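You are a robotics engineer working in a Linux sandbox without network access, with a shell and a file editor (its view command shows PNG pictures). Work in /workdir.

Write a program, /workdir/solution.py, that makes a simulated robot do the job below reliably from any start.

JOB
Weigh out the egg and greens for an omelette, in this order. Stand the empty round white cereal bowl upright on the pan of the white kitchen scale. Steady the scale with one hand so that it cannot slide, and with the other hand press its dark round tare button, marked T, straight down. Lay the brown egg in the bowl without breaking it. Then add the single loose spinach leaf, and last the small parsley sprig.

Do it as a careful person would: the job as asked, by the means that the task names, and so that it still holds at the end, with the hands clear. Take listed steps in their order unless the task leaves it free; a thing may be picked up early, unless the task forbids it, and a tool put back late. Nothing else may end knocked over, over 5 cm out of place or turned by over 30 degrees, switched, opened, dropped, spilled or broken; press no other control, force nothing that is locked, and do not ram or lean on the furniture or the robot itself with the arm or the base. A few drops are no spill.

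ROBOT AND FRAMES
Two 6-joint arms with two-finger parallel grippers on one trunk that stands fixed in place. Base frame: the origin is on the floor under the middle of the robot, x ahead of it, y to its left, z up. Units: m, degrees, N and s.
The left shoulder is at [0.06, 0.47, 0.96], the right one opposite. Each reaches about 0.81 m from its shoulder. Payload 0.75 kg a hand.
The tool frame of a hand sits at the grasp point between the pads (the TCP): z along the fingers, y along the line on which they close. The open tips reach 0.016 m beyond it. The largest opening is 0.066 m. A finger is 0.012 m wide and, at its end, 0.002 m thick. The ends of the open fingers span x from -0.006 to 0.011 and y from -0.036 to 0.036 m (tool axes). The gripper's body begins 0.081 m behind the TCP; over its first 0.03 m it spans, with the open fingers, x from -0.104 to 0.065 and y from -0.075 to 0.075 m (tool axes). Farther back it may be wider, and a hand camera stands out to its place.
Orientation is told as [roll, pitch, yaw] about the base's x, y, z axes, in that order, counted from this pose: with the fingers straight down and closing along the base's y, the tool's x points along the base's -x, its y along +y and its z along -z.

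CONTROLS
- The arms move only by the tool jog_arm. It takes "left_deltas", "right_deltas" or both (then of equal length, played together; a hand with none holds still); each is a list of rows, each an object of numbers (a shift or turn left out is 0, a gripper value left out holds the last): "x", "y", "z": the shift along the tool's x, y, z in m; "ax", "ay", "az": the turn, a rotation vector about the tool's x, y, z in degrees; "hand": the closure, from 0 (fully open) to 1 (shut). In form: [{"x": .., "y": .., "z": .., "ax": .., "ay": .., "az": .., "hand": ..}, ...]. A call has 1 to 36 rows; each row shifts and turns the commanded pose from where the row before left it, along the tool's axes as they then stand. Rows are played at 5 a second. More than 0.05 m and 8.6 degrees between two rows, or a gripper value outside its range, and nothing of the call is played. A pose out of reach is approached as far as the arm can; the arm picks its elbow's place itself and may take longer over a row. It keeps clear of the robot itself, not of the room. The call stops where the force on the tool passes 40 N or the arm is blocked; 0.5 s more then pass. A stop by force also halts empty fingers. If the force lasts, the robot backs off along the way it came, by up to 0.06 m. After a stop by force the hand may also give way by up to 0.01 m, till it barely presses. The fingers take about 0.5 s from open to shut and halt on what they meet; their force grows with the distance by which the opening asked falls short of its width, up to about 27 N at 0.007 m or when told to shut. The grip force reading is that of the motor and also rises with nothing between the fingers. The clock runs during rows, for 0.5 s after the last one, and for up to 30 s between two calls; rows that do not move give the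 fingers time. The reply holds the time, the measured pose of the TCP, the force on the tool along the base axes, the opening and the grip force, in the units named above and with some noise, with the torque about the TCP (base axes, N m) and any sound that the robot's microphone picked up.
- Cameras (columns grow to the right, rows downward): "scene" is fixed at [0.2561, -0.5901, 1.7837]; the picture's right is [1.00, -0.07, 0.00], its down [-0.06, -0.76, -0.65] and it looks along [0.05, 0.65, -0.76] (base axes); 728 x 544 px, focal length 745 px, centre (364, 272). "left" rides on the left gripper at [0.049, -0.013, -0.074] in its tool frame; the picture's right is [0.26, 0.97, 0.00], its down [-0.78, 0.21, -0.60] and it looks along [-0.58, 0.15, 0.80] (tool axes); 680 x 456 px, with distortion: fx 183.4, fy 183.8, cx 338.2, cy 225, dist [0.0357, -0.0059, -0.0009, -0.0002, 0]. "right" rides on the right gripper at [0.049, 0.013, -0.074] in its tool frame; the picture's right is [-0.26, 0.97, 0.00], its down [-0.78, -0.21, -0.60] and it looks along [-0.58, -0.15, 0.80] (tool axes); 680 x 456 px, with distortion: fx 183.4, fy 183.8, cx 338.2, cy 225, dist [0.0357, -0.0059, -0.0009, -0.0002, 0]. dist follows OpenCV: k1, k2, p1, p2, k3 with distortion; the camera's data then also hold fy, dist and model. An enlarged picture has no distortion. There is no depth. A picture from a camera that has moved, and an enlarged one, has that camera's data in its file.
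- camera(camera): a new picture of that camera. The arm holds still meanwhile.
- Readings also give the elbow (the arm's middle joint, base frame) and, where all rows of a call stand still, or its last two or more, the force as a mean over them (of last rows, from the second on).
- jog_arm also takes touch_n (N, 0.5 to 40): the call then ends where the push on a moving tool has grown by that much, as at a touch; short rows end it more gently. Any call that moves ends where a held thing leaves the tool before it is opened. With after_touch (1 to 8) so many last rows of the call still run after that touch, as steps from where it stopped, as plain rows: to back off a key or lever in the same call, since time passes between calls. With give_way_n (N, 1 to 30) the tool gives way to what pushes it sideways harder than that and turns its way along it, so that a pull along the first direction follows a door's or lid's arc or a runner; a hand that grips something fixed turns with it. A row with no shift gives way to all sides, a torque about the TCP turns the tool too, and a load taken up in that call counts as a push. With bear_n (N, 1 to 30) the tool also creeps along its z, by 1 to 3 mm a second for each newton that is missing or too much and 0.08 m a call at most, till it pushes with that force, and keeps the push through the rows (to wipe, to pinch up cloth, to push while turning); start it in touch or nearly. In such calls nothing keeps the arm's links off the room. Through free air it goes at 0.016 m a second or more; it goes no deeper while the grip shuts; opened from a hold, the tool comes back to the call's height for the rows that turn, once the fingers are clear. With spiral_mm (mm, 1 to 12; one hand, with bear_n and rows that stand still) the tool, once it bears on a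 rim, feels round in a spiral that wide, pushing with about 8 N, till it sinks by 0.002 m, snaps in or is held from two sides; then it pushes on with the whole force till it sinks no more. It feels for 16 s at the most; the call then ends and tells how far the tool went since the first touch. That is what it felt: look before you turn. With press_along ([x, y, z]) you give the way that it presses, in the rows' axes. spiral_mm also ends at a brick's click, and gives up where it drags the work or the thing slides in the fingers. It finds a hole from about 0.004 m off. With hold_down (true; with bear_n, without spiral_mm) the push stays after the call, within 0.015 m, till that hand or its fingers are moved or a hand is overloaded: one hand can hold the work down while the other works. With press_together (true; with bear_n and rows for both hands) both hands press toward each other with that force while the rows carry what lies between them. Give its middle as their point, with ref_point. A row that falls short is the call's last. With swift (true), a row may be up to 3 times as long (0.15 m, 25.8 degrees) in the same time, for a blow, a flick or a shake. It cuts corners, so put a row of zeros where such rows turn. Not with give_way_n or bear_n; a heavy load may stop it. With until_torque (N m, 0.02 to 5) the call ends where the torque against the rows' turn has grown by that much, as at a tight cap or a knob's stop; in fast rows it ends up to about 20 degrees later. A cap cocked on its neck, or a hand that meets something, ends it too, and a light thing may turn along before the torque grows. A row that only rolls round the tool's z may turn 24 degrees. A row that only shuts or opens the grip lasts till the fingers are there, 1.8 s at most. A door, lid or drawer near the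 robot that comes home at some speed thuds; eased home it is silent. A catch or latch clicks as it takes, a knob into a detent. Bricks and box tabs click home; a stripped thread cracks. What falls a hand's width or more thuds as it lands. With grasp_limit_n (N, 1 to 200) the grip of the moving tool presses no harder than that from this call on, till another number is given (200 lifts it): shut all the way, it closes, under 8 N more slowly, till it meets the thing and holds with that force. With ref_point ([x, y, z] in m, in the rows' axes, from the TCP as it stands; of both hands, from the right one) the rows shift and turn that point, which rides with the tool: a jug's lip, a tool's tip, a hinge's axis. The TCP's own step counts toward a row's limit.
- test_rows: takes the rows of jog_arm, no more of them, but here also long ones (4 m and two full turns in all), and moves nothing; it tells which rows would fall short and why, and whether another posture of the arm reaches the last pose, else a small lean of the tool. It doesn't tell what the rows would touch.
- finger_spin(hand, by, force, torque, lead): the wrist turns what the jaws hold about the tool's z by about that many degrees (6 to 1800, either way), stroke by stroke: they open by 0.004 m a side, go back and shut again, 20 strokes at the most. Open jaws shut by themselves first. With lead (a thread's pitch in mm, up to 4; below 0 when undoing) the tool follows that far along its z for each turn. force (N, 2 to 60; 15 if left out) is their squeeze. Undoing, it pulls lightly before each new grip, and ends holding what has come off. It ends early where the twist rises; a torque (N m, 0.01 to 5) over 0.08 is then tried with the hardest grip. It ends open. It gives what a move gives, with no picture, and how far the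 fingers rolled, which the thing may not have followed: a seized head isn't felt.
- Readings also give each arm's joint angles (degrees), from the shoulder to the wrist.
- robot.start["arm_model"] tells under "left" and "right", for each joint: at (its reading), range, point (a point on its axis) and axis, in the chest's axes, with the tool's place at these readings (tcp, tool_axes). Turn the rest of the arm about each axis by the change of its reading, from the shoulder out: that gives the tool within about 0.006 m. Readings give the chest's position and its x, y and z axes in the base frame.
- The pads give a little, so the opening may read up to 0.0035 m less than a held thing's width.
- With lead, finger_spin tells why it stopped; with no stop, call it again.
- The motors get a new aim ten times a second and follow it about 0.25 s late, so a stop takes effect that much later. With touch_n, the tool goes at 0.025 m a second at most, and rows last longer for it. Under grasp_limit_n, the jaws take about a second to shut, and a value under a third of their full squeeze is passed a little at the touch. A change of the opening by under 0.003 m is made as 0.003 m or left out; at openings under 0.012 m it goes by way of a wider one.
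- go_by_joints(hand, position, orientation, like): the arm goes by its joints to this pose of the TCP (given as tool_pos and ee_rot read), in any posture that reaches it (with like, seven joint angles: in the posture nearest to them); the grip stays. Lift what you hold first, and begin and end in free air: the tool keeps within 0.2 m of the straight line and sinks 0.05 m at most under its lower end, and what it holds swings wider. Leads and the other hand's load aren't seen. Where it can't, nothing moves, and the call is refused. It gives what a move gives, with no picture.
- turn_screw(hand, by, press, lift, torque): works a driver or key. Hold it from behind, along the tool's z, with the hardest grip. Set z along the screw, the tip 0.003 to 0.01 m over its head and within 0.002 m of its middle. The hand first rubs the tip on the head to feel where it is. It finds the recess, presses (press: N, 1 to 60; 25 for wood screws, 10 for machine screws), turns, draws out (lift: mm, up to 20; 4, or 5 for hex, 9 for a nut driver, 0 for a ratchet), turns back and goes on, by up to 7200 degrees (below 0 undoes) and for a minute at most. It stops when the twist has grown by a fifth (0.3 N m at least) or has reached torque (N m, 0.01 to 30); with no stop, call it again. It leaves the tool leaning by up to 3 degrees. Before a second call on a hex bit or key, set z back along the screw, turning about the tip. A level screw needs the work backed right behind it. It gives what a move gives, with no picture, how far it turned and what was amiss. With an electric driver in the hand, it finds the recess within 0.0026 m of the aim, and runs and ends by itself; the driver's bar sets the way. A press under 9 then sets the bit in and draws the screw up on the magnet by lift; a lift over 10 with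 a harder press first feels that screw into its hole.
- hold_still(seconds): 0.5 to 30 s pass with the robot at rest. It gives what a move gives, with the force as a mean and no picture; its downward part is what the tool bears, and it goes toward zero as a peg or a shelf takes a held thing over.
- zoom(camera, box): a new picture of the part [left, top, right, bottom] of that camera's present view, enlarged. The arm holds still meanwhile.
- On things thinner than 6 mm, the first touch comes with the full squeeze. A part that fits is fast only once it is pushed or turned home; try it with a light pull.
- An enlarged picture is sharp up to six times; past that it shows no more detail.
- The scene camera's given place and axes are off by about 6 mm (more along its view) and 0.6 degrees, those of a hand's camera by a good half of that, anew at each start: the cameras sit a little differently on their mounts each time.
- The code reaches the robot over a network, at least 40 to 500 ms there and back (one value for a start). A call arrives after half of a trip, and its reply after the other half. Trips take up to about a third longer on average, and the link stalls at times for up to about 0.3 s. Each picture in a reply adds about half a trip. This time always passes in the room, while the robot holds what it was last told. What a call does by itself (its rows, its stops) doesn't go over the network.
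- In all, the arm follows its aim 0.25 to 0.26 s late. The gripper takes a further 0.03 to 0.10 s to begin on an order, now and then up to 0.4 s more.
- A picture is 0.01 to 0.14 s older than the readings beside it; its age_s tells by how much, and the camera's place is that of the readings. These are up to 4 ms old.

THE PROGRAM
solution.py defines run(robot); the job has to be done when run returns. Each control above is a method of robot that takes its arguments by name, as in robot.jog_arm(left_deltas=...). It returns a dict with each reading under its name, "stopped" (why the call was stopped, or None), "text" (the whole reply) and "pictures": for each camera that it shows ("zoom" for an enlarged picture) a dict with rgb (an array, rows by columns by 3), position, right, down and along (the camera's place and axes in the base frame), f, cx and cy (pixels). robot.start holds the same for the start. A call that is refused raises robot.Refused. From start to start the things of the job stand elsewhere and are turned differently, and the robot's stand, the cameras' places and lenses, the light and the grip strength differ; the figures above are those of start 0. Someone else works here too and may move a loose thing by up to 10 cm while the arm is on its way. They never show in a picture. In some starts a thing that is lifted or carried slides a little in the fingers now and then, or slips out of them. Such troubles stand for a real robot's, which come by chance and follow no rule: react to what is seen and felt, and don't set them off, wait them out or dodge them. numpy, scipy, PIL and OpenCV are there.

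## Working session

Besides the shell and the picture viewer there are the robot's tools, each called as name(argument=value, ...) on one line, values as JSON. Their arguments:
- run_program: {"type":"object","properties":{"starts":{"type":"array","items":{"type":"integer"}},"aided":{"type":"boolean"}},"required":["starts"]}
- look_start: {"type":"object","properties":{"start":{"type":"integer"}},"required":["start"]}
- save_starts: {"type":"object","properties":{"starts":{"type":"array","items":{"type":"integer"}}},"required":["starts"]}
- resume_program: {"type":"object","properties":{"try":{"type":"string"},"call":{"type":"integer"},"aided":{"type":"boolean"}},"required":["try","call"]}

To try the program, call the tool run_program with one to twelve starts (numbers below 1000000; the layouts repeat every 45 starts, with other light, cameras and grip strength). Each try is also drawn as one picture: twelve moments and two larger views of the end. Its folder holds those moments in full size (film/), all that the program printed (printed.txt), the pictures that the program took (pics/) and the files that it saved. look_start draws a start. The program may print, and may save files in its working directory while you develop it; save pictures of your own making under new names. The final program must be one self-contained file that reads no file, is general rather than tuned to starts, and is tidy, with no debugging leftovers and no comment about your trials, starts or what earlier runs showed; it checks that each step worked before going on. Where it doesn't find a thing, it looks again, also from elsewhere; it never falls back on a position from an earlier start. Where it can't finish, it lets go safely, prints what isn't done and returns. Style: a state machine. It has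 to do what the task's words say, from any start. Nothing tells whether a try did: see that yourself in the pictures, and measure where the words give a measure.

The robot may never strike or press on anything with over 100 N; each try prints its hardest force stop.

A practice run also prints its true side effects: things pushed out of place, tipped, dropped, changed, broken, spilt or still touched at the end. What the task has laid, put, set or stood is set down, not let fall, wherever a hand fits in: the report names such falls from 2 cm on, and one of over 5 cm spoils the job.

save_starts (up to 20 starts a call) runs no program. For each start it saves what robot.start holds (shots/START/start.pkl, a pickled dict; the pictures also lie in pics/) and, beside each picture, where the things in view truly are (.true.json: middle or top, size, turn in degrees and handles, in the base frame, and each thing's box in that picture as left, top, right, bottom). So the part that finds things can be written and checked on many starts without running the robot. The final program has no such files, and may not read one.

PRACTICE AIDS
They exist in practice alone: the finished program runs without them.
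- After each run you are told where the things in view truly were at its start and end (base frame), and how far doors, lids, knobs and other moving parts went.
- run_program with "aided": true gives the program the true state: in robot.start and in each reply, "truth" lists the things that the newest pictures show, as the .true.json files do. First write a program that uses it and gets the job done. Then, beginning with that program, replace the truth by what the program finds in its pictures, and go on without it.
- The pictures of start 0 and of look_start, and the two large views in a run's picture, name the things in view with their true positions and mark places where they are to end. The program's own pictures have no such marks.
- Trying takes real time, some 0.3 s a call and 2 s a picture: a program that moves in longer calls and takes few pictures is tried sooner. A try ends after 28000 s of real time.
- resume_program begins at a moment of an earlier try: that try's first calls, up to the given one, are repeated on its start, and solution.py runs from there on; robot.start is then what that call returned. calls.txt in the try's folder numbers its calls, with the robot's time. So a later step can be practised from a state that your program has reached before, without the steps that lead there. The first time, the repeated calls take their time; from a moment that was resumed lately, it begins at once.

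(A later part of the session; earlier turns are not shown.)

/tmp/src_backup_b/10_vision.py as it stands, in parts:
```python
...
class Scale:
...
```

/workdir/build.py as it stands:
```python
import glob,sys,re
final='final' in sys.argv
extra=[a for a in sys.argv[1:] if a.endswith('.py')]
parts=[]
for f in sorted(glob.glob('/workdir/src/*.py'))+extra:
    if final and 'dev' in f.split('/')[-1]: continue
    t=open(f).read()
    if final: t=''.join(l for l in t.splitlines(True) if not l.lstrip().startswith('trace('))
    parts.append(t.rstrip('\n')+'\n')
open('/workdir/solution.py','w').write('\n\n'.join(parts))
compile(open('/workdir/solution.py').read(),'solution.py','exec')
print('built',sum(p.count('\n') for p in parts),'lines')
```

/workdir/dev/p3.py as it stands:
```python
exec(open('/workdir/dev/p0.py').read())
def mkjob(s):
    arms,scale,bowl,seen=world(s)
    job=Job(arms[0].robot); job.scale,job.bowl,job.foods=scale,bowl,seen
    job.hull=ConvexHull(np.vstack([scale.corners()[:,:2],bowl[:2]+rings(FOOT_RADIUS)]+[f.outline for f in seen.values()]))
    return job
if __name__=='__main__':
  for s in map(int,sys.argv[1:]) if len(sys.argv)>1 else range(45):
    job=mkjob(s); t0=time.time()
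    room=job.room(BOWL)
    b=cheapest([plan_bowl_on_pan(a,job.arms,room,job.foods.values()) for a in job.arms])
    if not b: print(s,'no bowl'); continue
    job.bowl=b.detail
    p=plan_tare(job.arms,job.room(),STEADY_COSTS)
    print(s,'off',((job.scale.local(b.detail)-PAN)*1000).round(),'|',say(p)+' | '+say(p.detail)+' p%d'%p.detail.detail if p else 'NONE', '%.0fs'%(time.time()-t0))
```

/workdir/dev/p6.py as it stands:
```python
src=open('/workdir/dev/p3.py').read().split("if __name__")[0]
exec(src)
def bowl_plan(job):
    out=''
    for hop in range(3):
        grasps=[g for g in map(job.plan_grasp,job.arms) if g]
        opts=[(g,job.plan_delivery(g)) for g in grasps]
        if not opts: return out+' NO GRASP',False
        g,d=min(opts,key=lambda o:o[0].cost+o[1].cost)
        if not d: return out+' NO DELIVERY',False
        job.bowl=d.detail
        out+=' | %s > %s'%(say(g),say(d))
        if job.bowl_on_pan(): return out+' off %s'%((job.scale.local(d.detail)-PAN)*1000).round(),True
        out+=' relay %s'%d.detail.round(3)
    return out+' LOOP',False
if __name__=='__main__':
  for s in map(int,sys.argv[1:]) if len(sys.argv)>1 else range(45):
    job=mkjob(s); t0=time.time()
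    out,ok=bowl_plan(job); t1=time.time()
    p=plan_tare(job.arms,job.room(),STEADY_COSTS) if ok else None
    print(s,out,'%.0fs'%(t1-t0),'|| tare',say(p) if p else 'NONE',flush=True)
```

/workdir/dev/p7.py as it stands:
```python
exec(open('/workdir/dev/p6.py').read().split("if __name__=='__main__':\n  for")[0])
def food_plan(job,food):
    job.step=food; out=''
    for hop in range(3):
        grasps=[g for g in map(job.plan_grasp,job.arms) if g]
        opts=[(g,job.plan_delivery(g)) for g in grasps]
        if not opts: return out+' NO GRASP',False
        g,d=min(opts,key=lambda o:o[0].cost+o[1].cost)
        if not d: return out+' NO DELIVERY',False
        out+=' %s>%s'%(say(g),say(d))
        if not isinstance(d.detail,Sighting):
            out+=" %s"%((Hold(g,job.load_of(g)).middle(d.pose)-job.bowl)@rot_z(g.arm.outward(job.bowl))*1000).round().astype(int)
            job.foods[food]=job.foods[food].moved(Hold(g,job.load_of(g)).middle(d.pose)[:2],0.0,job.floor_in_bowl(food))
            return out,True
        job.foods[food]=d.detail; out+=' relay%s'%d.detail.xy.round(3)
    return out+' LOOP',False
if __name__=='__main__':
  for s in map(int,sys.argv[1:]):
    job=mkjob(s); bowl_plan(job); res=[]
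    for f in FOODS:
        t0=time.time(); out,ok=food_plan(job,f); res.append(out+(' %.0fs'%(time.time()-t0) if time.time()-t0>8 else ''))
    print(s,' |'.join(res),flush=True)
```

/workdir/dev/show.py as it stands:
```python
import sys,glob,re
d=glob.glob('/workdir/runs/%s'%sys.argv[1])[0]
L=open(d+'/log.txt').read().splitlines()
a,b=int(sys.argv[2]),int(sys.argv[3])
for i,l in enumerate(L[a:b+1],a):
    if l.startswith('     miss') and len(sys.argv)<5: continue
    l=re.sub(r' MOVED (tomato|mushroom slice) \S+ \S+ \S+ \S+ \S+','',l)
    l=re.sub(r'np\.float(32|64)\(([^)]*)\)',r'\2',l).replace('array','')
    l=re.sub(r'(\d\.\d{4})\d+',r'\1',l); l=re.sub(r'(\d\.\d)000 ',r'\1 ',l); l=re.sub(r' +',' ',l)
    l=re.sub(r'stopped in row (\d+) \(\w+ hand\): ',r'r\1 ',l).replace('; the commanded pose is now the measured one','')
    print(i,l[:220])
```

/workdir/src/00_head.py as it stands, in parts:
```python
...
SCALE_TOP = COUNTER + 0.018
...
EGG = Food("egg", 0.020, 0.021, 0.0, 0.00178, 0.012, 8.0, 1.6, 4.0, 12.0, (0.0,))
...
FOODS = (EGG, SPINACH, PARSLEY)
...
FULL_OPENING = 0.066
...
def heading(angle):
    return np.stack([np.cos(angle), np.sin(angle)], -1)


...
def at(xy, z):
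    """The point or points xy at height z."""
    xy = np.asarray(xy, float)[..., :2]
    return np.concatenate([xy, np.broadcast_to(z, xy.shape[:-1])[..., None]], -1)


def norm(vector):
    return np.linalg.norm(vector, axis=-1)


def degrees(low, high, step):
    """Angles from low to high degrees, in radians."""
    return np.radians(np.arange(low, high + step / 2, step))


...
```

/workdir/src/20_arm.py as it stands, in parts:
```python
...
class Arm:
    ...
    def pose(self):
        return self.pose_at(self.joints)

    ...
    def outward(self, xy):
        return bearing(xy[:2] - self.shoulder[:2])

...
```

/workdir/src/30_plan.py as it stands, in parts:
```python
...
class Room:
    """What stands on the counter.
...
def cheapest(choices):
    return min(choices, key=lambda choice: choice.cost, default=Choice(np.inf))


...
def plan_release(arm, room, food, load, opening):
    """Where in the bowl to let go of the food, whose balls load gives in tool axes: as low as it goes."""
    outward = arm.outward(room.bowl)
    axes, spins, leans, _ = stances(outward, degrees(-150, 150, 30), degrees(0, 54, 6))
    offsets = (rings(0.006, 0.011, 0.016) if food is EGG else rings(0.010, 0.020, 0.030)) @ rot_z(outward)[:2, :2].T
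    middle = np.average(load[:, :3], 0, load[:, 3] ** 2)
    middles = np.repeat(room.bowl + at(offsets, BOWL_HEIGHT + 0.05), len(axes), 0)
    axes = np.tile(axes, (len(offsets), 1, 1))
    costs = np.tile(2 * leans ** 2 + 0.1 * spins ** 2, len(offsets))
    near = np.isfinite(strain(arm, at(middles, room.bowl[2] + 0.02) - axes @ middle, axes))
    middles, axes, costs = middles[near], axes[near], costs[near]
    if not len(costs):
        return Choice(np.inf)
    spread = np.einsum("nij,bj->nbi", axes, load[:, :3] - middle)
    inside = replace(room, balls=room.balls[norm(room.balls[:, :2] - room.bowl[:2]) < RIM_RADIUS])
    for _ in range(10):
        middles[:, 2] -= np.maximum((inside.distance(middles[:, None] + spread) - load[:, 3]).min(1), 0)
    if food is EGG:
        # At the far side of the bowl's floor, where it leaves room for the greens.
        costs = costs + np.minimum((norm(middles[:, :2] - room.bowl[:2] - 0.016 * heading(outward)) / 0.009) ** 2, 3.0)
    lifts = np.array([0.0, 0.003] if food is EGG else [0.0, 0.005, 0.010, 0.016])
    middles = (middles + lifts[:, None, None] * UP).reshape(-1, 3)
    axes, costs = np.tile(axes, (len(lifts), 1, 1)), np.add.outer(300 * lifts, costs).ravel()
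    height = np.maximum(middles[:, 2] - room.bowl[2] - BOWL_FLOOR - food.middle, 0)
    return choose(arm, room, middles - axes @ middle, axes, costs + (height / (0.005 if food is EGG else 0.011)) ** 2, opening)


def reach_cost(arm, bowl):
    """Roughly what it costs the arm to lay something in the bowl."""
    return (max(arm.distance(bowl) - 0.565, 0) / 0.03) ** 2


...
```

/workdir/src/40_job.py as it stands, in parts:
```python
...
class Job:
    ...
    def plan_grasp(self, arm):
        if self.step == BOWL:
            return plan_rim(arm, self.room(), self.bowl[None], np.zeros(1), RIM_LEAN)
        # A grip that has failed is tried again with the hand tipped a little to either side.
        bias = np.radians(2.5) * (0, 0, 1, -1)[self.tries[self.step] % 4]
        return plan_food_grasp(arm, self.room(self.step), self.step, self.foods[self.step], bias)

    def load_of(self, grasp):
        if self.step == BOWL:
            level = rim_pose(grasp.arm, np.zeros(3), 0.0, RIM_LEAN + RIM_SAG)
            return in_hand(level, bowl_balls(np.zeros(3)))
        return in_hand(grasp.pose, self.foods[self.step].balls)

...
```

```bash
cd /workdir && cat > dev/p12.py <<'EOF'
exec(open('/workdir/dev/p6.py').read().split("if __name__=='__main__':\n  for")[0])
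for s in map(int,sys.argv[1:]):
  job=mkjob(s); arm=job.arms[1]
  for food in FOODS:
    job.step=food
    g=cheapest([job.plan_grasp(a) for a in job.arms]); arm=g.arm
    out=''
    for d in (.60,.62,.63,.64,.65,.66,.67,.68,.70):
        foot=at(arm.shoulder[:2]+d*heading(np.radians(40 if arm.side=='right' else -40)),SCALE_TOP)
        balls=np.zeros((0,4)) if food is EGG else np.array([[*(foot[:2]+k*heading(arm.outward(foot))),.946,.021] for k in (.005,.018)])
        room=Room(Scale(foot[:2],0.0),foot,balls)
        c=plan_release(arm,room,food,job.load_of(g),min(g.detail+.01,FULL_OPENING))
        out+=' | %.2f %s'%(d,'%4.1f %2.0f°'%(c.cost,np.degrees(np.arccos(-c.pose.axes[2,2]))) if c else '--------')
    print(s,food.name[:3],say(g)[:9],out,flush=True)
EOF
(OMP_NUM_THREADS=1 python3 dev/p12.py 39 2 1 > /tmp/a.txt 2>&1 & OMP_NUM_THREADS=1 python3 dev/p12.py 36 17 12 > /tmp/b.txt 2>&1; wait); cat /tmp/a.txt /tmp/b.txt; python3 - <<'EOF'
import json,glob,numpy as np
rows=[]
for s in range(45):
    t={x['name']:x for x in json.load(open(glob.glob(f'/workdir/shots/{s}/pics/*scene.true.json')[0]))['things']}
    b=np.array(t['kitchen scale pan']['top'][:2])
    rows.append((round(float(min(np.linalg.norm(b-[.06,y]) for y in (.47,-.47))),3),s))
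print(sorted(rows)[::-1][:14])
EOF
```

```text
39 egg R 0.6  8°  | 0.60  4.2 18° | 0.62  5.0 24° | 0.63  6.0 24° | 0.64  8.0 24° | 0.65 -------- | 0.66 -------- | 0.67 -------- | 0.68 -------- | 0.70 --------
39 spi R 0.0  0°  | 0.60  9.7 18° | 0.62 10.3 18° | 0.63 11.0 24° | 0.64 11.3 24° | 0.65 11.6 30° | 0.66 12.4 30° | 0.67 13.7 36° | 0.68 14.3 36° | 0.70 17.9 36°
39 par L 0.1  0°  | 0.60  5.7 12° | 0.62  6.6 18° | 0.63  7.1 18° | 0.64  8.0 30° | 0.65  8.0 30° | 0.66  8.3 30° | 0.67  9.2 30° | 0.68 11.1 30° | 0.70 12.2 42°
2 egg R 2.9 24°  | 0.60  1.5 24° | 0.62  2.6 24° | 0.63  4.3 24° | 0.64  5.9 30° | 0.65  7.4 30° | 0.66  9.9 30° | 0.67 -------- | 0.68 -------- | 0.70 --------
2 spi R 0.0  0°  | 0.60  9.9 18° | 0.62 10.4 18° | 0.63 11.1 24° | 0.64 11.6 30° | 0.65 11.8 30° | 0.66 12.4 30° | 0.67 13.9 30° | 0.68 14.9 36° | 0.70 18.3 36°
2 par L 0.0  0°  | 0.60  7.0 24° | 0.62  7.0 24° | 0.63  7.1 24° | 0.64  7.5 24° | 0.65  8.7 24° | 0.66 10.8 24° | 0.67 11.4 36° | 0.68 12.3 42° | 0.70 13.8 42°
1 egg R 0.0  0°  | 0.60  2.9 18° | 0.62  3.6 24° | 0.63  5.0 24° | 0.64  7.3 24° | 0.65  9.2 30° | 0.66 11.4 30° | 0.67 14.6 30° | 0.68 -------- | 0.70 --------
1 spi R 0.1  0°  | 0.60  9.6 18° | 0.62 10.1 18° | 0.63 11.0 24° | 0.64 11.3 24° | 0.65 11.8 30° | 0.66 12.5 30° | 0.67 14.0 30° | 0.68 14.8 36° | 0.70 18.2 36°
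1 par L 0.0  0°  | 0.60  7.5 18° | 0.62  8.1 24° | 0.63  8.2 24° | 0.64  8.7 24° | 0.65  9.9 30° | 0.66 10.2 36° | 0.67 10.6 36° | 0.68 11.6 36° | 0.70 13.8 42°
36 egg R 0.9 15°  | 0.60  4.1 24° | 0.62  5.0 24° | 0.63  6.5 24° | 0.64  8.4 24° | 0.65 11.4 24° | 0.66 -------- | 0.67 -------- | 0.68 -------- | 0.70 --------
36 spi R 0.0  0°  | 0.60  9.7 18° | 0.62 10.2 18° | 0.63 11.2 24° | 0.64 11.7 24° | 0.65 12.1 30° | 0.66 12.9 30° | 0.67 14.2 36° | 0.68 14.7 36° | 0.70 18.2 36°
36 par R 0.2  0°  | 0.60  7.7 18° | 0.62  8.2 24° | 0.63  8.3 24° | 0.64  8.9 24° | 0.65  9.8 30° | 0.66 10.1 36° | 0.67 10.5 36° | 0.68 11.5 36° | 0.70 13.7 42°
17 egg R 2.0 11°  | 0.60  4.4 24° | 0.62  5.4 24° | 0.63  6.9 24° | 0.64  9.6 24° | 0.65 16.2 24° | 0.66 -------- | 0.67 -------- | 0.68 -------- | 0.70 --------
17 spi R 0.1  0°  | 0.60  9.7 18° | 0.62 10.2 18° | 0.63 11.1 24° | 0.64 11.4 24° | 0.65 11.7 30° | 0.66 12.4 30° | 0.67 13.9 30° | 0.68 14.7 36° | 0.70 18.2 36°
17 par L 0.0  0°  | 0.60  8.4 24° | 0.62  8.5 24° | 0.63  9.1 24° | 0.64  9.5 30° | 0.65  9.9 30° | 0.66 10.7 36° | 0.67 11.1 36° | 0.68 12.2 36° | 0.70 13.8 42°
12 egg R 3.2  8°  | 0.60  5.3 24° | 0.62  6.8 24° | 0.63  8.4 24° | 0.64 10.9 24° | 0.65 -------- | 0.66 -------- | 0.67 -------- | 0.68 -------- | 0.70 --------
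12 spi R 0.0  0°  | 0.60  9.9 18° | 0.62 10.4 18° | 0.63 11.2 24° | 0.64 11.8 30° | 0.65 11.9 30° | 0.66 12.6 30° | 0.67 14.0 30° | 0.68 15.1 36° | 0.70 18.4 36°
12 par L 0.0  0°  | 0.60  7.3 18° | 0.62  8.0 18° | 0.63  8.1 24° | 0.64  8.6 24° | 0.65  9.7 24° | 0.66 11.0 36° | 0.67 11.3 36° | 0.68 12.3 36° | 0.70 14.2 42°
[(0.656, 39), (0.645, 12), (0.643, 36), (0.639, 26), (0.635, 1), (0.628, 27), (0.626, 44), (0.625, 33), (0.623, 31), (0.622, 22), (0.622, 14), (0.616, 15), (0.615, 43), (0.615, 21)]
```

```bash
cd /workdir && python3 - <<'EOF'
p='src/30_plan.py'
t=open(p).read()
old='''    """Roughly what it costs the arm to lay something in the bowl."""
    return (max(arm.distance(bowl) - 0.565, 0) / 0.03) ** 2
'''
new='''    """Roughly what it costs the arm to lay something in the bowl; far out, its leaning hand meets the rim."""
    distance = arm.distance(bowl)
    return (max(distance - 0.565, 0) / 0.03) ** 2 + (max(distance - 0.622, 0) / 0.008) ** 2
'''
assert old in t; t=t.replace(old,new)
t=t.replace("np.array([0.0, 0.003] if food is EGG","np.array([0.0, 0.003, 0.007] if food is EGG")
open(p,'w').write(t)
EOF
python3 build.py; sed -i 's/job=mkjob(s); bowl_plan(job); res=\[\]/job=mkjob(s); o,ok=bowl_plan(job); p=plan_tare(job.arms,job.room(),STEADY_COSTS); res=["%s%s d%.3f tare %s"%("~"*o.count("relay"),o[o.rfind("off"):],min(a.distance(job.bowl) for a in job.arms),say(p))]/' dev/p7.py; L="39 12 36 26 1 27 44 33 31 22 14 15 43 21 17 4 16 34 11 41"; (OMP_NUM_THREADS=1 python3 dev/p7.py $(echo $L | tr ' ' '\n' | awk 'NR%2') > /tmp/a.txt 2>&1 & OMP_NUM_THREADS=1 python3 dev/p7.py $(echo $L | tr ' ' '\n' | awk 'NR%2==0') > /tmp/b.txt 2>&1; wait); sort -n /tmp/a.txt /tmp/b.txt | sed 's/relay\[[^]]*\]/~/g; s/  */ /g' | cut -d'|' -f1,2 | cut -c1-230; grep -c "NO " /tmp/a.txt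 /tmp/b.txt
```

```text
built 1935 lines
1 off [-5. 21.] d0.619 tare R 3.7 16° .573 | R 0.0 0° .527>R 3.6 24° .576 [11 0 32] 
4 off [9. 6.] d0.609 tare R 2.4 12° .503 | R 1.8 8° .508>R 4.5 24° .567 [11 0 29] 
11 off [ -5. -10.] d0.603 tare L10.0 40° .569 | R 0.8 11° .560>R 4.1 18° .577 [ 6 0 28] 
12 off [ 19. -11.] d0.624 tare R 3.6 24° .570 | R 3.2 8° .561>R16.8 8° .556 ~ L 3.4 15° .551>L 7.2 24° .581 [11 0 32] 
14 off [10. 5.] d0.619 tare R 2.4 12° .515 | R 1.0 0° .480>R 4.9 24° .580 [11 0 30] 
15 ~off [ 3. 11.] d0.605 tare R 2.7 8° .515 | R 0.1 0° .531>R 4.0 24° .569 [16 0 31] 
16 off [ 2. 11.] d0.595 tare L 4.4 8° .522 | R 1.4 8° .563>R11.4 8° .553 ~ L 1.6 0° .565>L 4.2 18° .575 [11 0 29] 
17 off [ 2. 11.] d0.545 tare R 2.5 8° .527 | R 2.0 11° .567>R 5.8 24° .583 [11 0 31] 
21 off [11. -0.] d0.608 tare R 2.9 12° .497 | R 0.9 0° .515>R 4.3 24° .567 [11 0 31] 
22 off [11. -1.] d0.615 tare R 2.6 12° .497 | R 0.7 0° .477>R 4.4 24° .578 [16 0 32] 
26 ~off [ 10. -20.] d0.618 tare R 6.7 24° .570 | R 0.0 0° .491>R 4.1 24° .570 [ 6 0 30] 
27 off [ 5. -10.] d0.618 tare R 1.7 12° .566 | R 1.8 0° .478>R12.9 0° .563 ~ L 2.0 8° .565>L 5.1 24° .576 [11 0 31] 
31 ~off [-10. -5.] d0.612 tare ----- | R 0.0 0° .426>R 3.9 24° .565 [ 6 0 29] 
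33 off [-9. 6.] d0.614 tare L 9.1 36° .573 | R 0.0 0° .529>R 9.6 0° .555 ~ L 0.2 8° .562>L 3.9 24° .566 [ 6 0 29] 
34 off [-9. 7.] d0.603 tare L 7.3 24° .583 | R 0.1 8° .544>R 9.5 8° .559 ~ L 0.2 0° .546>L 3.4 18° .582 [11 0 30] 
36 ~off [ 7. 21.] d0.624 tare R 4.3 16° .505 | R 1.0 15° .563>R 5.4 24° .582 [11 0 32] 
39 ~off [19. 11.] d0.635 tare R 3.5 20° .502 | R 0.6 8° .518>R 6.8 24° .587 [ 6 0 28] 
41 off [-8. -7.] d0.607 tare L 7.6 36° .580 | R 0.0 0° .556>R 4.1 24° .580 [11 0 32] 
43 off [ 19. -11.] d0.608 tare R 3.2 12° .492 | R 4.2 0° .550>R 5.2 24° .567 [11 0 31] 
44 off [-10. -4.] d0.621 tare L 7.2 28° .571 | R 0.3 0° .546>R 4.9 24° .574 [ 6 0 29] 
/tmp/a.txt:0
/tmp/b.txt:0
```

```bash
cd /workdir && python3 build.py && ls runs | tail -3
```

```text
built 1935 lines
031_start89
031_start90
031_start98
```

run_program(starts=[129,102,126,116,91,117,134,123,115,119], aided=true)

```text
start 129: the program ran to its end; ended at 297 s after 191 calls; force stops 1, the hardest at 40 N; side effects: none; picture: runs/032_start129/film.png
truly, at the start (base frame, m): cereal bowl middle [0.48, 0.25, 0.934], turned -90.0 degrees; kitchen scale pan top [0.548, -0.031, 0.918], turned -91.0 degrees; kitchen scale middle [0.53, -0.031, 0.909], turned -91.0 degrees; kitchen scale tare button middle [0.443, -0.084, 0.919], slid to -0.0 (shut 0.0, open 0.002); egg middle [0.463, -0.16, 0.919], turned -74.0 degrees; spinach leaf middle [0.346, -0.103, 0.904], turned 42.0 degrees; parsley sprig middle [0.332, 0.259, 0.921], turned 83.0 degrees
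truly, at the end (base frame, m): cereal bowl middle [0.546, -0.044, 0.952], turned -143.0 degrees; kitchen scale pan top [0.548, -0.031, 0.918], turned -91.0 degrees; kitchen scale middle [0.53, -0.031, 0.909], turned -91.0 degrees; kitchen scale tare button middle [0.443, -0.084, 0.919], slid to -0.0 (shut 0.0, open 0.002); egg middle [0.558, -0.033, 0.945], turned -79.0 degrees; spinach leaf middle [0.549, -0.059, 0.944], turned 17.0 degrees; parsley sprig middle [0.534, -0.05, 0.966], turned 75.0 degrees
truly, parts that move: kitchen scale tare button slides from 0 (shut) to 2 (open) mm: -0 at the start, -0 to 2 on the way, -0 at the end; top right island drawer slides from 0 (shut) to 475 (open) mm: 0 at the start, 0 to 0 on the way, 0 at the end; second right island drawer slides from 0 (shut) to 475 (open) mm: 0 at the start, 0 to 0 on the way, 0 at the end; dial turns from 0 (shut) to 355 (open) degrees: 0 at the start, 0 to 0 on the way, 0 at the end; third right island drawer slides from 0 (shut) to 475 (open) mm: 0 at the start, 0 to 0 on the way, 0 at the end
While adding the spinach leaf: the right arm was stopped in row 4 (right hand): the force on the tool passed its limit at 40 N (the readings are from after the stop).
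All done.

start 102: the program ran to its end; ended at 212 s after 108 calls; force stops 0; side effects: none; picture: runs/032_start102/film.png
truly, at the start (base frame, m): cereal bowl middle [0.426, 0.329, 0.934], turned 23.0 degrees; kitchen scale pan top [0.564, 0.067, 0.918], turned -91.0 degrees; kitchen scale middle [0.546, 0.067, 0.909], turned -91.0 degrees; kitchen scale tare button middle [0.459, 0.013, 0.919], slid to -0.0 (shut 0.0, open 0.002); egg middle [0.504, -0.144, 0.919], turned -146.0 degrees; spinach leaf middle [0.361, -0.159, 0.904], turned 55.0 degrees; parsley sprig middle [0.37, 0.102, 0.921], turned -112.0 degrees
truly, at the end (base frame, m): cereal bowl middle [0.62, 0.176, 0.944], turned 23.0 degrees; kitchen scale pan top [0.565, 0.065, 0.918], turned -91.0 degrees; kitchen scale middle [0.547, 0.065, 0.909], turned -91.0 degrees; kitchen scale tare button middle [0.459, 0.012, 0.919], slid to -0.0 (shut 0.0, open 0.002); egg middle [0.504, -0.144, 0.919], turned -146.0 degrees; spinach leaf middle [0.361, -0.159, 0.904], turned 55.0 degrees; parsley sprig middle [0.37, 0.102, 0.921], turned -112.0 degrees
truly, parts that move: kitchen scale tare button slides from 0 (shut) to 2 (open) mm: -0 at the start, -0 to -0 on the way, -0 at the end; top right island drawer slides from 0 (shut) to 475 (open) mm: 0 at the start, 0 to 0 on the way, 0 at the end; dial turns from 0 (shut) to 355 (open) degrees: 0 at the start, 0 to 0 on the way, 0 at the end; second right island drawer slides from 0 (shut) to 475 (open) mm: 0 at the start, 0 to 0 on the way, 0 at the end
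While standing the bowl on the scale: it is no longer where it was.
While standing the bowl on the scale: the left arm was stopped in row 1 (left hand): the held thing left the tool.
While standing the bowl on the scale: it is not in sight.
While standing the bowl on the scale: it is not in sight.
While standing the bowl on the scale: it is not in sight.
While standing the bowl on the scale: it is not in sight.
Not done: standing the bowl on the scale; taring the scale; laying the egg in the bowl; adding the spinach leaf; adding the parsley sprig.

start 126: the program ran to its end; ended at 284 s after 194 calls; force stops 0; side effects: none; picture: runs/032_start126/film.png
truly, at the start (base frame, m): cereal bowl middle [0.49, 0.176, 0.934], turned 103.0 degrees; kitchen scale pan top [0.606, -0.13, 0.918], turned -102.0 degrees; kitchen scale middle [0.588, -0.126, 0.909], turned -102.0 degrees; kitchen scale tare button middle [0.492, -0.162, 0.919], slid to -0.0 (shut 0.0, open 0.002); egg middle [0.586, -0.251, 0.919], turned -172.0 degrees; spinach leaf middle [0.456, -0.322, 0.904], turned -43.0 degrees; parsley sprig middle [0.373, -0.014, 0.921], turned 74.0 degrees
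truly, at the end (base frame, m): cereal bowl middle [0.593, -0.136, 0.952], turned 82.0 degrees; kitchen scale pan top [0.606, -0.13, 0.918], turned -102.0 degrees; kitchen scale middle [0.588, -0.126, 0.909], turned -102.0 degrees; kitchen scale tare button middle [0.492, -0.162, 0.919], slid to -0.0 (shut 0.0, open 0.002); egg middle [0.605, -0.124, 0.945], turned 129.0 degrees; spinach leaf middle [0.603, -0.157, 0.946], turned 30.0 degrees; parsley sprig middle [0.58, -0.157, 0.967], turned -81.0 degrees
truly, parts that move: kitchen scale tare button slides from 0 (shut) to 2 (open) mm: -0 at the start, -0 to 2 on the way, -0 at the end; top right island drawer slides from 0 (shut) to 475 (open) mm: 0 at the start, 0 to 0 on the way, 0 at the end; dial turns from 0 (shut) to 355 (open) degrees: 0 at the start, 0 to 0 on the way, 0 at the end; second right island drawer slides from 0 (shut) to 475 (open) mm: 0 at the start, 0 to 0 on the way, 0 at the end; third right island drawer slides from 0 (shut) to 475 (open) mm: 0 at the start, 0 to 0 on the way, 0 at the end
All done.

start 116: the program ran to its end; ended at 324 s after 194 calls; force stops 0; side effects: none; picture: runs/032_start116/film.png
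truly, at the start (base frame, m): cereal bowl middle [0.404, 0.268, 0.934], turned -68.0 degrees; kitchen scale pan top [0.542, -0.05, 0.918], turned 4.0 degrees; kitchen scale middle [0.543, -0.068, 0.909], turned 4.0 degrees; kitchen scale tare button middle [0.604, -0.15, 0.919], slid to -0.0 (shut 0.0, open 0.002); egg middle [0.501, -0.327, 0.919], turned 54.0 degrees; spinach leaf middle [0.316, -0.216, 0.904], turned 76.0 degrees; parsley sprig middle [0.336, 0.059, 0.921], turned 124.0 degrees
truly, at the end (base frame, m): cereal bowl middle [0.541, -0.048, 0.952], turned -82.0 degrees; kitchen scale pan top [0.542, -0.05, 0.918], turned 4.0 degrees; kitchen scale middle [0.543, -0.068, 0.909], turned 4.0 degrees; kitchen scale tare button middle [0.604, -0.15, 0.919], slid to -0.0 (shut 0.0, open 0.002); egg middle [0.553, -0.035, 0.945], turned 129.0 degrees; spinach leaf middle [0.529, -0.061, 0.954], turned 55.0 degrees; parsley sprig middle [0.528, -0.035, 0.978], turned -57.0 degrees; china garlic spoon middle [0.635, 0.595, 0.916], turned -59.0 degrees
truly, parts that move: kitchen scale tare button slides from 0 (shut) to 2 (open) mm: -0 at the start, -0 to 2 on the way, -0 at the end; top right island drawer slides from 0 (shut) to 475 (open) mm: 0 at the start, 0 to 0 on the way, 0 at the end; dial turns from 0 (shut) to 355 (open) degrees: 0 at the start, 0 to 0 on the way, 0 at the end; second right island drawer slides from 0 (shut) to 475 (open) mm: 0 at the start, 0 to 0 on the way, 0 at the end; third right island drawer slides from 0 (shut) to 475 (open) mm: 0 at the start, 0 to 0 on the way, 0 at the end
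While standing the bowl on the scale: it is no longer where it was.
All done.

start 91: the program ran to its end; ended at 278 s after 156 calls; force stops 0; side effects: none; picture: runs/032_start91/film.png
truly, at the start (base frame, m): cereal bowl middle [0.424, 0.247, 0.934], turned -85.0 degrees; kitchen scale pan top [0.491, 0.004, 0.918], turned -133.0 degrees; kitchen scale middle [0.478, 0.016, 0.909], turned -133.0 degrees; kitchen scale tare button middle [0.378, 0.034, 0.919], slid to -0.0 (shut 0.0, open 0.002); egg middle [0.442, -0.151, 0.919], turned 153.0 degrees; spinach leaf middle [0.291, -0.237, 0.904], turned -170.0 degrees; parsley sprig middle [0.28, 0.133, 0.921], turned 92.0 degrees; top right island drawer middle [0.477, 0.02, 0.779], slid to 0.0 (shut 0.0, open 0.475)
truly, at the end (base frame, m): cereal bowl middle [0.496, -0.01, 0.952], turned -98.0 degrees; kitchen scale pan top [0.491, 0.004, 0.918], turned -133.0 degrees; kitchen scale middle [0.478, 0.016, 0.909], turned -133.0 degrees; kitchen scale tare button middle [0.378, 0.034, 0.919], slid to -0.0 (shut 0.0, open 0.002); egg middle [0.51, 0.002, 0.945], turned 132.0 degrees; spinach leaf middle [0.475, -0.01, 0.944], turned -76.0 degrees; parsley sprig middle [0.484, -0.028, 0.972], turned -60.0 degrees; china garlic spoon middle [0.585, 0.645, 0.916], turned -59.0 degrees; square dinner plate middle [0.659, 0.453, 0.914], turned -83.0 degrees
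truly, parts that move: kitchen scale tare button slides from 0 (shut) to 2 (open) mm: -0 at the start, -0 to 2 on the way, -0 at the end; top right island drawer slides from 0 (shut) to 475 (open) mm: 0 at the start, 0 to 0 on the way, 0 at the end; dial turns from 0 (shut) to 355 (open) degrees: 0 at the start, 0 to 0 on the way, 0 at the end; second right island drawer slides from 0 (shut) to 475 (open) mm: 0 at the start, 0 to 0 on the way, 0 at the end
All done.

start 117: the program ran to its end; ended at 325 s after 189 calls; force stops 0; side effects: none; picture: runs/032_start117/film.png
truly, at the start (base frame, m): cereal bowl middle [0.48, 0.25, 0.934], turned -90.0 degrees; kitchen scale pan top [0.518, 0.04, 0.918], turned -90.0 degrees; kitchen scale middle [0.5, 0.04, 0.909], turned -90.0 degrees; kitchen scale tare button middle [0.414, -0.015, 0.919], slid to -0.0 (shut 0.0, open 0.002); egg middle [0.404, -0.185, 0.919], turned -12.0 degrees; spinach leaf middle [0.342, -0.109, 0.904], turned 123.0 degrees; parsley sprig middle [0.311, 0.238, 0.921], turned 73.0 degrees; top right island drawer middle [0.527, 0.07, 0.779], slid to 0.0 (shut 0.0, open 0.475)
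truly, at the end (base frame, m): cereal bowl middle [0.518, 0.039, 0.952], turned -110.0 degrees; kitchen scale pan top [0.518, 0.04, 0.918], turned -90.0 degrees; kitchen scale middle [0.5, 0.04, 0.909], turned -90.0 degrees; kitchen scale tare button middle [0.414, -0.015, 0.919], slid to -0.0 (shut 0.0, open 0.002); egg middle [0.523, 0.031, 0.945], turned 30.0 degrees; spinach leaf middle [0.498, 0.059, 0.938], turned 24.0 degrees; parsley sprig middle [0.502, 0.027, 0.969], turned 89.0 degrees
truly, parts that move: kitchen scale tare button slides from 0 (shut) to 2 (open) mm: -0 at the start, -0 to 2 on the way, -0 at the end; top right island drawer slides from 0 (shut) to 475 (open) mm: 0 at the start, 0 to 0 on the way, 0 at the end; second right island drawer slides from 0 (shut) to 475 (open) mm: 0 at the start, 0 to 0 on the way, 0 at the end; dial turns from 0 (shut) to 355 (open) degrees: 0 at the start, 0 to 0 on the way, 0 at the end
All done.

start 134: the program ran to its end; ended at 247 s after 153 calls; force stops 0; side effects: none; picture: runs/032_start134/film.png
truly, at the start (base frame, m): cereal bowl middle [0.48, 0.25, 0.934], turned -90.0 degrees; kitchen scale pan top [0.478, 0.003, 0.918], turned 101.0 degrees; kitchen scale middle [0.496, 0.007, 0.909], turned 101.0 degrees; kitchen scale tare button middle [0.57, 0.077, 0.919], slid to -0.0 (shut 0.0, open 0.002); egg middle [0.503, -0.2, 0.919], turned 45.0 degrees; spinach leaf middle [0.317, -0.133, 0.904], turned 113.0 degrees; parsley sprig middle [0.329, 0.22, 0.921], turned -44.0 degrees
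truly, at the end (base frame, m): cereal bowl middle [0.473, -0.011, 0.952], turned -113.0 degrees; kitchen scale pan top [0.478, 0.003, 0.918], turned 101.0 degrees; kitchen scale middle [0.496, 0.007, 0.909], turned 101.0 degrees; kitchen scale tare button middle [0.57, 0.077, 0.919], slid to -0.0 (shut 0.0, open 0.002); egg middle [0.484, 0.0, 0.945], turned 129.0 degrees; spinach leaf middle [0.454, -0.001, 0.947], turned 93.0 degrees; parsley sprig middle [0.453, 0.005, 0.963], turned -154.0 degrees
truly, parts that move: kitchen scale tare button slides from 0 (shut) to 2 (open) mm: -0 at the start, -0 to 2 on the way, -0 at the end; top right island drawer slides from 0 (shut) to 475 (open) mm: 0 at the start, 0 to 0 on the way, 0 at the end; dial turns from 0 (shut) to 355 (open) degrees: 0 at the start, 0 to 0 on the way, 0 at the end; second right island drawer slides from 0 (shut) to 475 (open) mm: 0 at the start, 0 to 0 on the way, 0 at the end; third right island drawer slides from 0 (shut) to 475 (open) mm: 0 at the start, 0 to 0 on the way, 0 at the end
While adding the parsley sprig: the left arm was stopped in row 28 (left hand): the held thing left the tool.
All done.

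start 123: the program ran to its end; ended at 374 s after 191 calls; force stops 0; side effects: none; picture: runs/032_start123/film.png
truly, at the start (base frame, m): cereal bowl middle [0.439, 0.377, 0.934], turned 23.0 degrees; kitchen scale pan top [0.511, 0.037, 0.918], turned 95.0 degrees; kitchen scale middle [0.529, 0.039, 0.909], turned 95.0 degrees; kitchen scale tare button middle [0.61, 0.101, 0.919], slid to -0.0 (shut 0.0, open 0.002); egg middle [0.466, -0.187, 0.919], turned -53.0 degrees; spinach leaf middle [0.334, -0.215, 0.904], turned -112.0 degrees; parsley sprig middle [0.311, 0.182, 0.921], turned 108.0 degrees
truly, at the end (base frame, m): cereal bowl middle [0.504, 0.033, 0.952], turned -12.0 degrees; kitchen scale pan top [0.511, 0.038, 0.918], turned 95.0 degrees; kitchen scale middle [0.529, 0.039, 0.909], turned 95.0 degrees; kitchen scale tare button middle [0.61, 0.101, 0.919], slid to -0.0 (shut 0.0, open 0.002); egg middle [0.508, 0.021, 0.945], turned 39.0 degrees; spinach leaf middle [0.493, 0.052, 0.946], turned -131.0 degrees; parsley sprig middle [0.475, 0.04, 0.975], turned 69.0 degrees
truly, parts that move: kitchen scale tare button slides from 0 (shut) to 2 (open) mm: -0 at the start, -0 to 2 on the way, -0 at the end; top right island drawer slides from 0 (shut) to 475 (open) mm: 0 at the start, 0 to 0 on the way, 0 at the end; dial turns from 0 (shut) to 355 (open) degrees: 0 at the start, 0 to 0 on the way, 0 at the end; second right island drawer slides from 0 (shut) to 475 (open) mm: 0 at the start, 0 to 0 on the way, 0 at the end
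All done.

start 115: the program ran to its end; ended at 284 s after 180 calls; force stops 0; side effects: none; picture: runs/032_start115/film.png
truly, at the start (base frame, m): cereal bowl middle [0.469, 0.254, 0.934], turned 89.0 degrees; kitchen scale pan top [0.523, -0.072, 0.918], turned -176.0 degrees; kitchen scale middle [0.522, -0.054, 0.909], turned -176.0 degrees; kitchen scale tare button middle [0.461, 0.028, 0.919], slid to -0.0 (shut 0.0, open 0.002); egg middle [0.482, -0.309, 0.919], turned 10.0 degrees; spinach leaf middle [0.333, -0.195, 0.904], turned 130.0 degrees; parsley sprig middle [0.323, 0.177, 0.921], turned 172.0 degrees
truly, at the end (base frame, m): cereal bowl middle [0.517, -0.074, 0.952], turned 41.0 degrees; kitchen scale pan top [0.523, -0.072, 0.918], turned -176.0 degrees; kitchen scale middle [0.522, -0.054, 0.909], turned -176.0 degrees; kitchen scale tare button middle [0.461, 0.028, 0.919], slid to -0.0 (shut 0.0, open 0.002); egg middle [0.532, -0.065, 0.945], turned -40.0 degrees; spinach leaf middle [0.501, -0.063, 0.934], turned 47.0 degrees; parsley sprig middle [0.483, -0.078, 0.973], turned -146.0 degrees; china garlic spoon middle [0.635, 0.595, 0.916], turned -59.0 degrees
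truly, parts that move: kitchen scale tare button slides from 0 (shut) to 2 (open) mm: -0 at the start, -0 to 2 on the way, -0 at the end; top right island drawer slides from 0 (shut) to 475 (open) mm: 0 at the start, 0 to 0 on the way, 0 at the end; dial turns from 0 (shut) to 355 (open) degrees: 0 at the start, 0 to 0 on the way, 0 at the end; second right island drawer slides from 0 (shut) to 475 (open) mm: 0 at the start, 0 to 0 on the way, 0 at the end
All done.

start 119: the program ran to its end; ended at 248 s after 169 calls; force stops 0; side effects: none; picture: runs/032_start119/film.png
truly, at the start (base frame, m): cereal bowl middle [0.43, 0.15, 0.934], turned -90.0 degrees; kitchen scale pan top [0.478, -0.044, 0.918], turned -9.0 degrees; kitchen scale middle [0.475, -0.062, 0.909], turned -9.0 degrees; kitchen scale tare button middle [0.516, -0.155, 0.919], slid to -0.0 (shut 0.0, open 0.002); egg middle [0.454, -0.282, 0.919], turned -5.0 degrees; spinach leaf middle [0.287, -0.11, 0.904], turned 67.0 degrees; parsley sprig middle [0.281, 0.205, 0.921], turned -111.0 degrees; top right island drawer middle [0.477, -0.03, 0.779], slid to 0.0 (shut 0.0, open 0.475)
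truly, at the end (base frame, m): cereal bowl middle [0.476, -0.05, 0.952], turned -102.0 degrees; kitchen scale pan top [0.478, -0.044, 0.918], turned -9.0 degrees; kitchen scale middle [0.475, -0.062, 0.909], turned -9.0 degrees; kitchen scale tare button middle [0.516, -0.155, 0.919], slid to -0.0 (shut 0.0, open 0.002); egg middle [0.486, -0.038, 0.945], turned -49.0 degrees; spinach leaf middle [0.455, -0.044, 0.944], turned 95.0 degrees; parsley sprig middle [0.465, -0.056, 0.961], turned 95.0 degrees; china garlic spoon middle [0.585, 0.595, 0.916], turned -59.0 degrees; square dinner plate middle [0.659, 0.403, 0.914], turned -83.0 degrees; china salt spoon middle [0.635, 0.619, 0.916], turned -57.0 degrees; mushroom slice middle [0.659, 0.686, 0.955], turned -180.0 degrees; mushroom slice middle [0.667, 0.684, 0.962], turned -27.0 degrees
truly, parts that move: kitchen scale tare button slides from 0 (shut) to 2 (open) mm: -0 at the start, -0 to 2 on the way, -0 at the end; top right island drawer slides from 0 (shut) to 475 (open) mm: 0 at the start, 0 to 0 on the way, 0 at the end; dial turns from 0 (shut) to 355 (open) degrees: 0 at the start, 0 to 0 on the way, 0 at the end
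All done.
```

```bash
cd /workdir; python3 dev/show.py 032_start102 40 175 | grep -v "miss \[" | cut -c1-230
```

```text
40 food spinach leaf (([ 0.3551, -0.1341]), -142, 0.056, 0.04, True, 0.9)
41 food parsley sprig (([0.3665, 0.1553]), 145, 0.076, 0.036, True, 0.9)
42 ===== NEXT cereal bowl
43 ===== LOOK cereal bowl
44  jog left 31.1 8 [0.438 0.3636 1.1113] L 0.542 F 19 -10.0 o 0.0661 | [0.426, 0.329, 0.934] tilt 0
46  look left v006
47 bowl [(0.5847, ([0.4158, 0.3568, 0.9 ]))]
48 ===== PICK cereal bowl
49 grasp left cost 1.8 lean 16 L 0.310 roll 83 at [0.349 0.3754 0.953 ] open 0.042 [0.4158 0.3568 0.9 ]
50  jog left 36.4 15 [0.3429 0.3792 1.0353] L 0.338 F 12 4.4 o 0.0661 | [0.426, 0.329, 0.934] tilt 0
52  look left v007
53 bowl [(0.8011, ([0.4102, 0.3593, 0.9 ]))]
54 grasp left cost 0.0 lean 16 L 0.305 roll 83 at [0.3434 0.3778 0.953 ] open 0.042 [0.4102 0.3593 0.9 ]
55  jog left 38.4 4 [0.3403 0.3776 1.0024] L 0.329 F 8 7.6 o 0.0420 | [0.432, 0.387, 0.934] tilt 0 MOVED cereal bowl [0.426, 0.329, 0.934]->[0.432, 0.387, 0.934]
57  look left v008
58 bowl [(0.5298, ([0.4197, 0.4278, 0.9 ]))]
59 SETBACK it is no longer where it was
60 ===== RECOVER cereal bowl
61 ===== NEXT cereal bowl
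62 ===== LOOK cereal bowl
63  jog left 42.7 16 [0.4384 0.4251 1.1008] L 0.529 F 21 -10.9 o 0.0661 | [0.436, 0.419, 0.934] tilt 0 MOVED cereal bowl [0.432, 0.387, 0.934]->[0.436, 0.419, 0.934]
65  look left v009
66 bowl [(0.6787, ([0.4259, 0.446 , 0.9 ]))]
67 ===== PICK cereal bowl
68 grasp left cost 1.8 lean 16 L 0.305 roll 82 at [0.3566 0.448 0.953 ] open 0.042 [0.4259 0.446 0.9 ]
69  jog left 47.9 15 [0.3475 0.4506 1.0294] L 0.323 F 13 6.0 o 0.0661 | [0.436, 0.419, 0.934] tilt 0
71  look left v010
72 bowl [(0.6615, ([0.4196, 0.4471, 0.9 ]))]
73 grasp left cost 0.0 lean 16 L 0.300 roll 82 at [0.3503 0.449 0.953 ] open 0.042 [0.4196 0.4471 0.9 ]
74  jog left 49.7 3 [0.3474 0.4504 1.0006] L 0.320 F 5 4.6 o 0.0420 | [0.436, 0.419, 0.934] tilt 0
76  look left v011
77 bowl [(0.6713, ([0.4187, 0.447 , 0.9 ]))]
78 still there [-0.9 -0.1 0. ]
79  jog left 51.5 3 [0.3491 0.4474 0.985 ] L 0.320 F 5 1.1 o 0.0420 | [0.436, 0.419, 0.934] tilt 0
81  jog left 52.8 3 [0.3492 0.4506 0.9744] L 0.320 F 9 -3.4 o 0.0420 | [0.436, 0.419, 0.934] tilt 0
83  jog left 54.1 3 [0.3523 0.4493 0.9643] L 0.320 F 5 2.6 o 0.0420 | [0.436, 0.419, 0.934] tilt 0
85  jog left 55.4 3 [0.3498 0.4482 0.9528] L 0.320 F 4 3.4 o 0.0420 | [0.436, 0.419, 0.934] tilt 0
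87 at grasp [-0.4954 -0.838 -0.1867]
88  jog left 56.7 2 [0.3498 0.4479 0.9527] L 0.320 F 6 6.3 o 0.0101 | [0.436, 0.42, 0.934] tilt 1
89  jog left 57.5 1 [0.3498 0.4479 0.9527] L 0.320 F 7 6.4 o 0.0101 | [0.436, 0.42, 0.934] tilt 1
90  jog left 59.5 6 [0.347 0.4487 0.9827] L 0.319 F 11 -6.4 o 0.0032 | [0.436, 0.422, 0.95] tilt 2
92 ===== PLACE cereal bowl
93  look scene v012
94 scale (Scale(xy=([0.5393, 0.0936]), angle=3.1196), 0.9121)
95 goal left cost 1.8 lean 22 L 0.508 roll 87 at [0.4906 0.1393 0.971 ] open 0.042 [0.5473 0.0993 0.918 ]
96  jog left 66.2 21 [0.4924 0.1427 1.0108] L 0.538 F 24 -6.8 o 0.0035 | [0.582, 0.139, 0.966] tilt 48
98  look scene v013
99 scale (Scale(xy=([0.5399, 0.0915]), angle=3.1029), 0.8721)
100  jog left 68.1 3 [0.4891 0.1382 0.9951] L 0.535 F 8 7.3 o 0.0032 | [0.586, 0.126, 0.966] tilt 48
102  jog left 69.4 3 [0.4912 0.1383 0.9874] L 0.537 F 22 -2.1 o 0.0032 | [0.59, 0.121, 0.966] tilt 47
104  jog left 70.3 1 [0.4912 0.1386 0.9859] L 0.537 F 12 4.7 o 0.0032 | [0.59, 0.121, 0.966] tilt 47
105  jog left 71.9 1 [0.491 0.1383 0.9734] L 0.537 F 3 0.3 o 0.0 STOP r1 the held thing left the tool | [0.619, 0.174, 0.945] tilt 19 MOVED cereal bowl [0.59, 0.121, 0.966]->[0.619, 0.174, 0.945]
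106 SETBACK the left arm was r1 the held thing left the tool
107 ===== RECOVER cereal bowl
108  jog left 73.3 3 [0.4904 0.1388 0.9884] L 0.537 F 17 -0.3 o 0.0 | [0.62, 0.176, 0.944] tilt 20
110  jog left 74.2 1 [0.4904 0.1388 0.9887] L 0.537 F 16 0.1 o 0.0 | [0.62, 0.176, 0.944] tilt 20
111  jog left 75.3 2 [0.4903 0.1388 0.9889] L 0.537 F 21 1.4 o 0.0199 | [0.62, 0.176, 0.944] tilt 20
112  jog left 76.6 3 [0.4887 0.1402 1.0085] L 0.537 F 8 -6.4 o 0.0199 | [0.62, 0.176, 0.944] tilt 20
114 ===== NEXT cereal bowl
115 ===== LOOK cereal bowl
116  jog left 80.3 15 [0.4945 0.1401 1.1101] L 0.564 F 8 -7.1 o 0.0655 | [0.62, 0.176, 0.944] tilt 20
118  look left v014
119 scale (Scale(xy=([0.5388, 0.0939]), angle=3.1093), 0.0952)
120 bowl [(0.2975, ([0.6129, 0.2195, 0.9 ]))]
121  jog left 82.6 5 [0.4365 0.183 1.1996] L 0.563 F 13 3.7 o 0.0655 | [0.62, 0.176, 0.944] tilt 20
123  look left v015
124 scale (Scale(xy=([0.5399, 0.0923]), angle=3.1023), 0.5399)
125 bowl [(0.1943, ([0.6068, 0.2091, 0.9 ]))]
126  jog left 87.0 14 [0.3077 0.5033 1.145 ] L 0.467 F 15 7.4 o 0.0655 | [0.62, 0.176, 0.944] tilt 20
128  look scene v016
129 scale (Scale(xy=([0.5405, 0.0914]), angle=3.0958), 0.6171)
130 bowl [(0.1939, ([0.6135, 0.1995, 0.9 ]))]
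131  jog left 92.2 17 [0.3555 0.105 1.163 ] L 0.566 F 23 -13.2 o 0.0655 | [0.62, 0.176, 0.944] tilt 20
133  look left v017
134 scale (Scale(xy=([0.5398, 0.0909]), angle=3.1065), 0.7261)
135 bowl [(0.2031, ([0.6001, 0.206 , 0.9 ])), (0.1451, ([0.4758, 0.1142, 0.918 ]))]
136  jog left 95.5 8 [0.3911 0.2762 1.1911] L 0.567 F 10 -10.0 o 0.0655 | [0.62, 0.176, 0.944] tilt 20
138  look left v018
139 scale (Scale(xy=([0.5376, 0.0893]), angle=3.1026), 0.4531)
140 bowl [(0.2821, ([0.6286, 0.4683, 0.9 ]))]
141  jog left 99.1 10 [0.3083 0.5017 1.1473] L 0.468 F 15 9.6 o 0.0655 | [0.62, 0.176, 0.944] tilt 20
143  jog right 102.8 15 [ 0.3656 -0.0907 1.1696] L 0.561 F 23 -13.7 o 0.0661 | [0.62, 0.176, 0.944] tilt 20
145  look right v019
146 scale (Scale(xy=([0.5439, 0.0886]), angle=3.1037), 0.7837)
147 bowl [(0.2118, ([0.6263, 0.4015, 0.9 ])), (0.2090, ([0.4803, 0.0241, 0.918 ]))]
148  jog right 106.1 8 [ 0.4037 -0.2739 1.194 ] L 0.568 F 8 -7.8 o 0.0661 | [0.62, 0.176, 0.944] tilt 20
150  look right v020
151 scale (Scale(xy=([0.5503, 0.0835]), angle=3.0990), 0.4464)
152 bowl [(0.1254, ([ 0.485 , -0.3432, 0.9 ]))]
153 SETBACK it is not in sight
154 ===== RECOVER cereal bowl
155 ===== NEXT cereal bowl
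156 ===== LOOK cereal bowl
157  jog right 109.6 9 [ 0.3136 -0.4511 1.1493] L 0.467 F 14 9.6 o 0.0661 | [0.62, 0.176, 0.944] tilt 20
159  jog left 113.7 17 [0.4969 0.1372 1.0985] L 0.566 F 24 -9.0 o 0.0655 | [0.62, 0.176, 0.944] tilt 20
161  look left v021
162 scale (Scale(xy=([0.5394, 0.0935]), angle=3.1065), 0.1130)
163 bowl [(0.2790, ([0.6097, 0.2179, 0.9 ]))]
164  jog left 116.2 6 [0.4403 0.1792 1.1875] L 0.563 F 25 13.1 o 0.0655 | [0.62, 0.176, 0.944] tilt 20
166  look left v022
167 scale (Scale(xy=([0.5398, 0.0922]), angle=3.1001), 0.6205)
168 bowl [(0.2026, ([0.6436, 0.2114, 0.9 ]))]
169  jog left 120.7 15 [0.3072 0.5035 1.1448] L 0.466 F 15 8.6 o 0.0655 | [0.62, 0.176, 0.944] tilt 20
171  look scene v023
172 scale (Scale(xy=([0.5406, 0.0915]), angle=3.0971), 0.6120)
173 bowl [(0.2041, ([0.6135, 0.1995, 0.9 ]))]
174  jog left 125.9 17 [0.3574 0.1046 1.166 ] L 0.566 F 23 -12.3 o 0.0655 | [0.62, 0.176, 0.944] tilt 20
```

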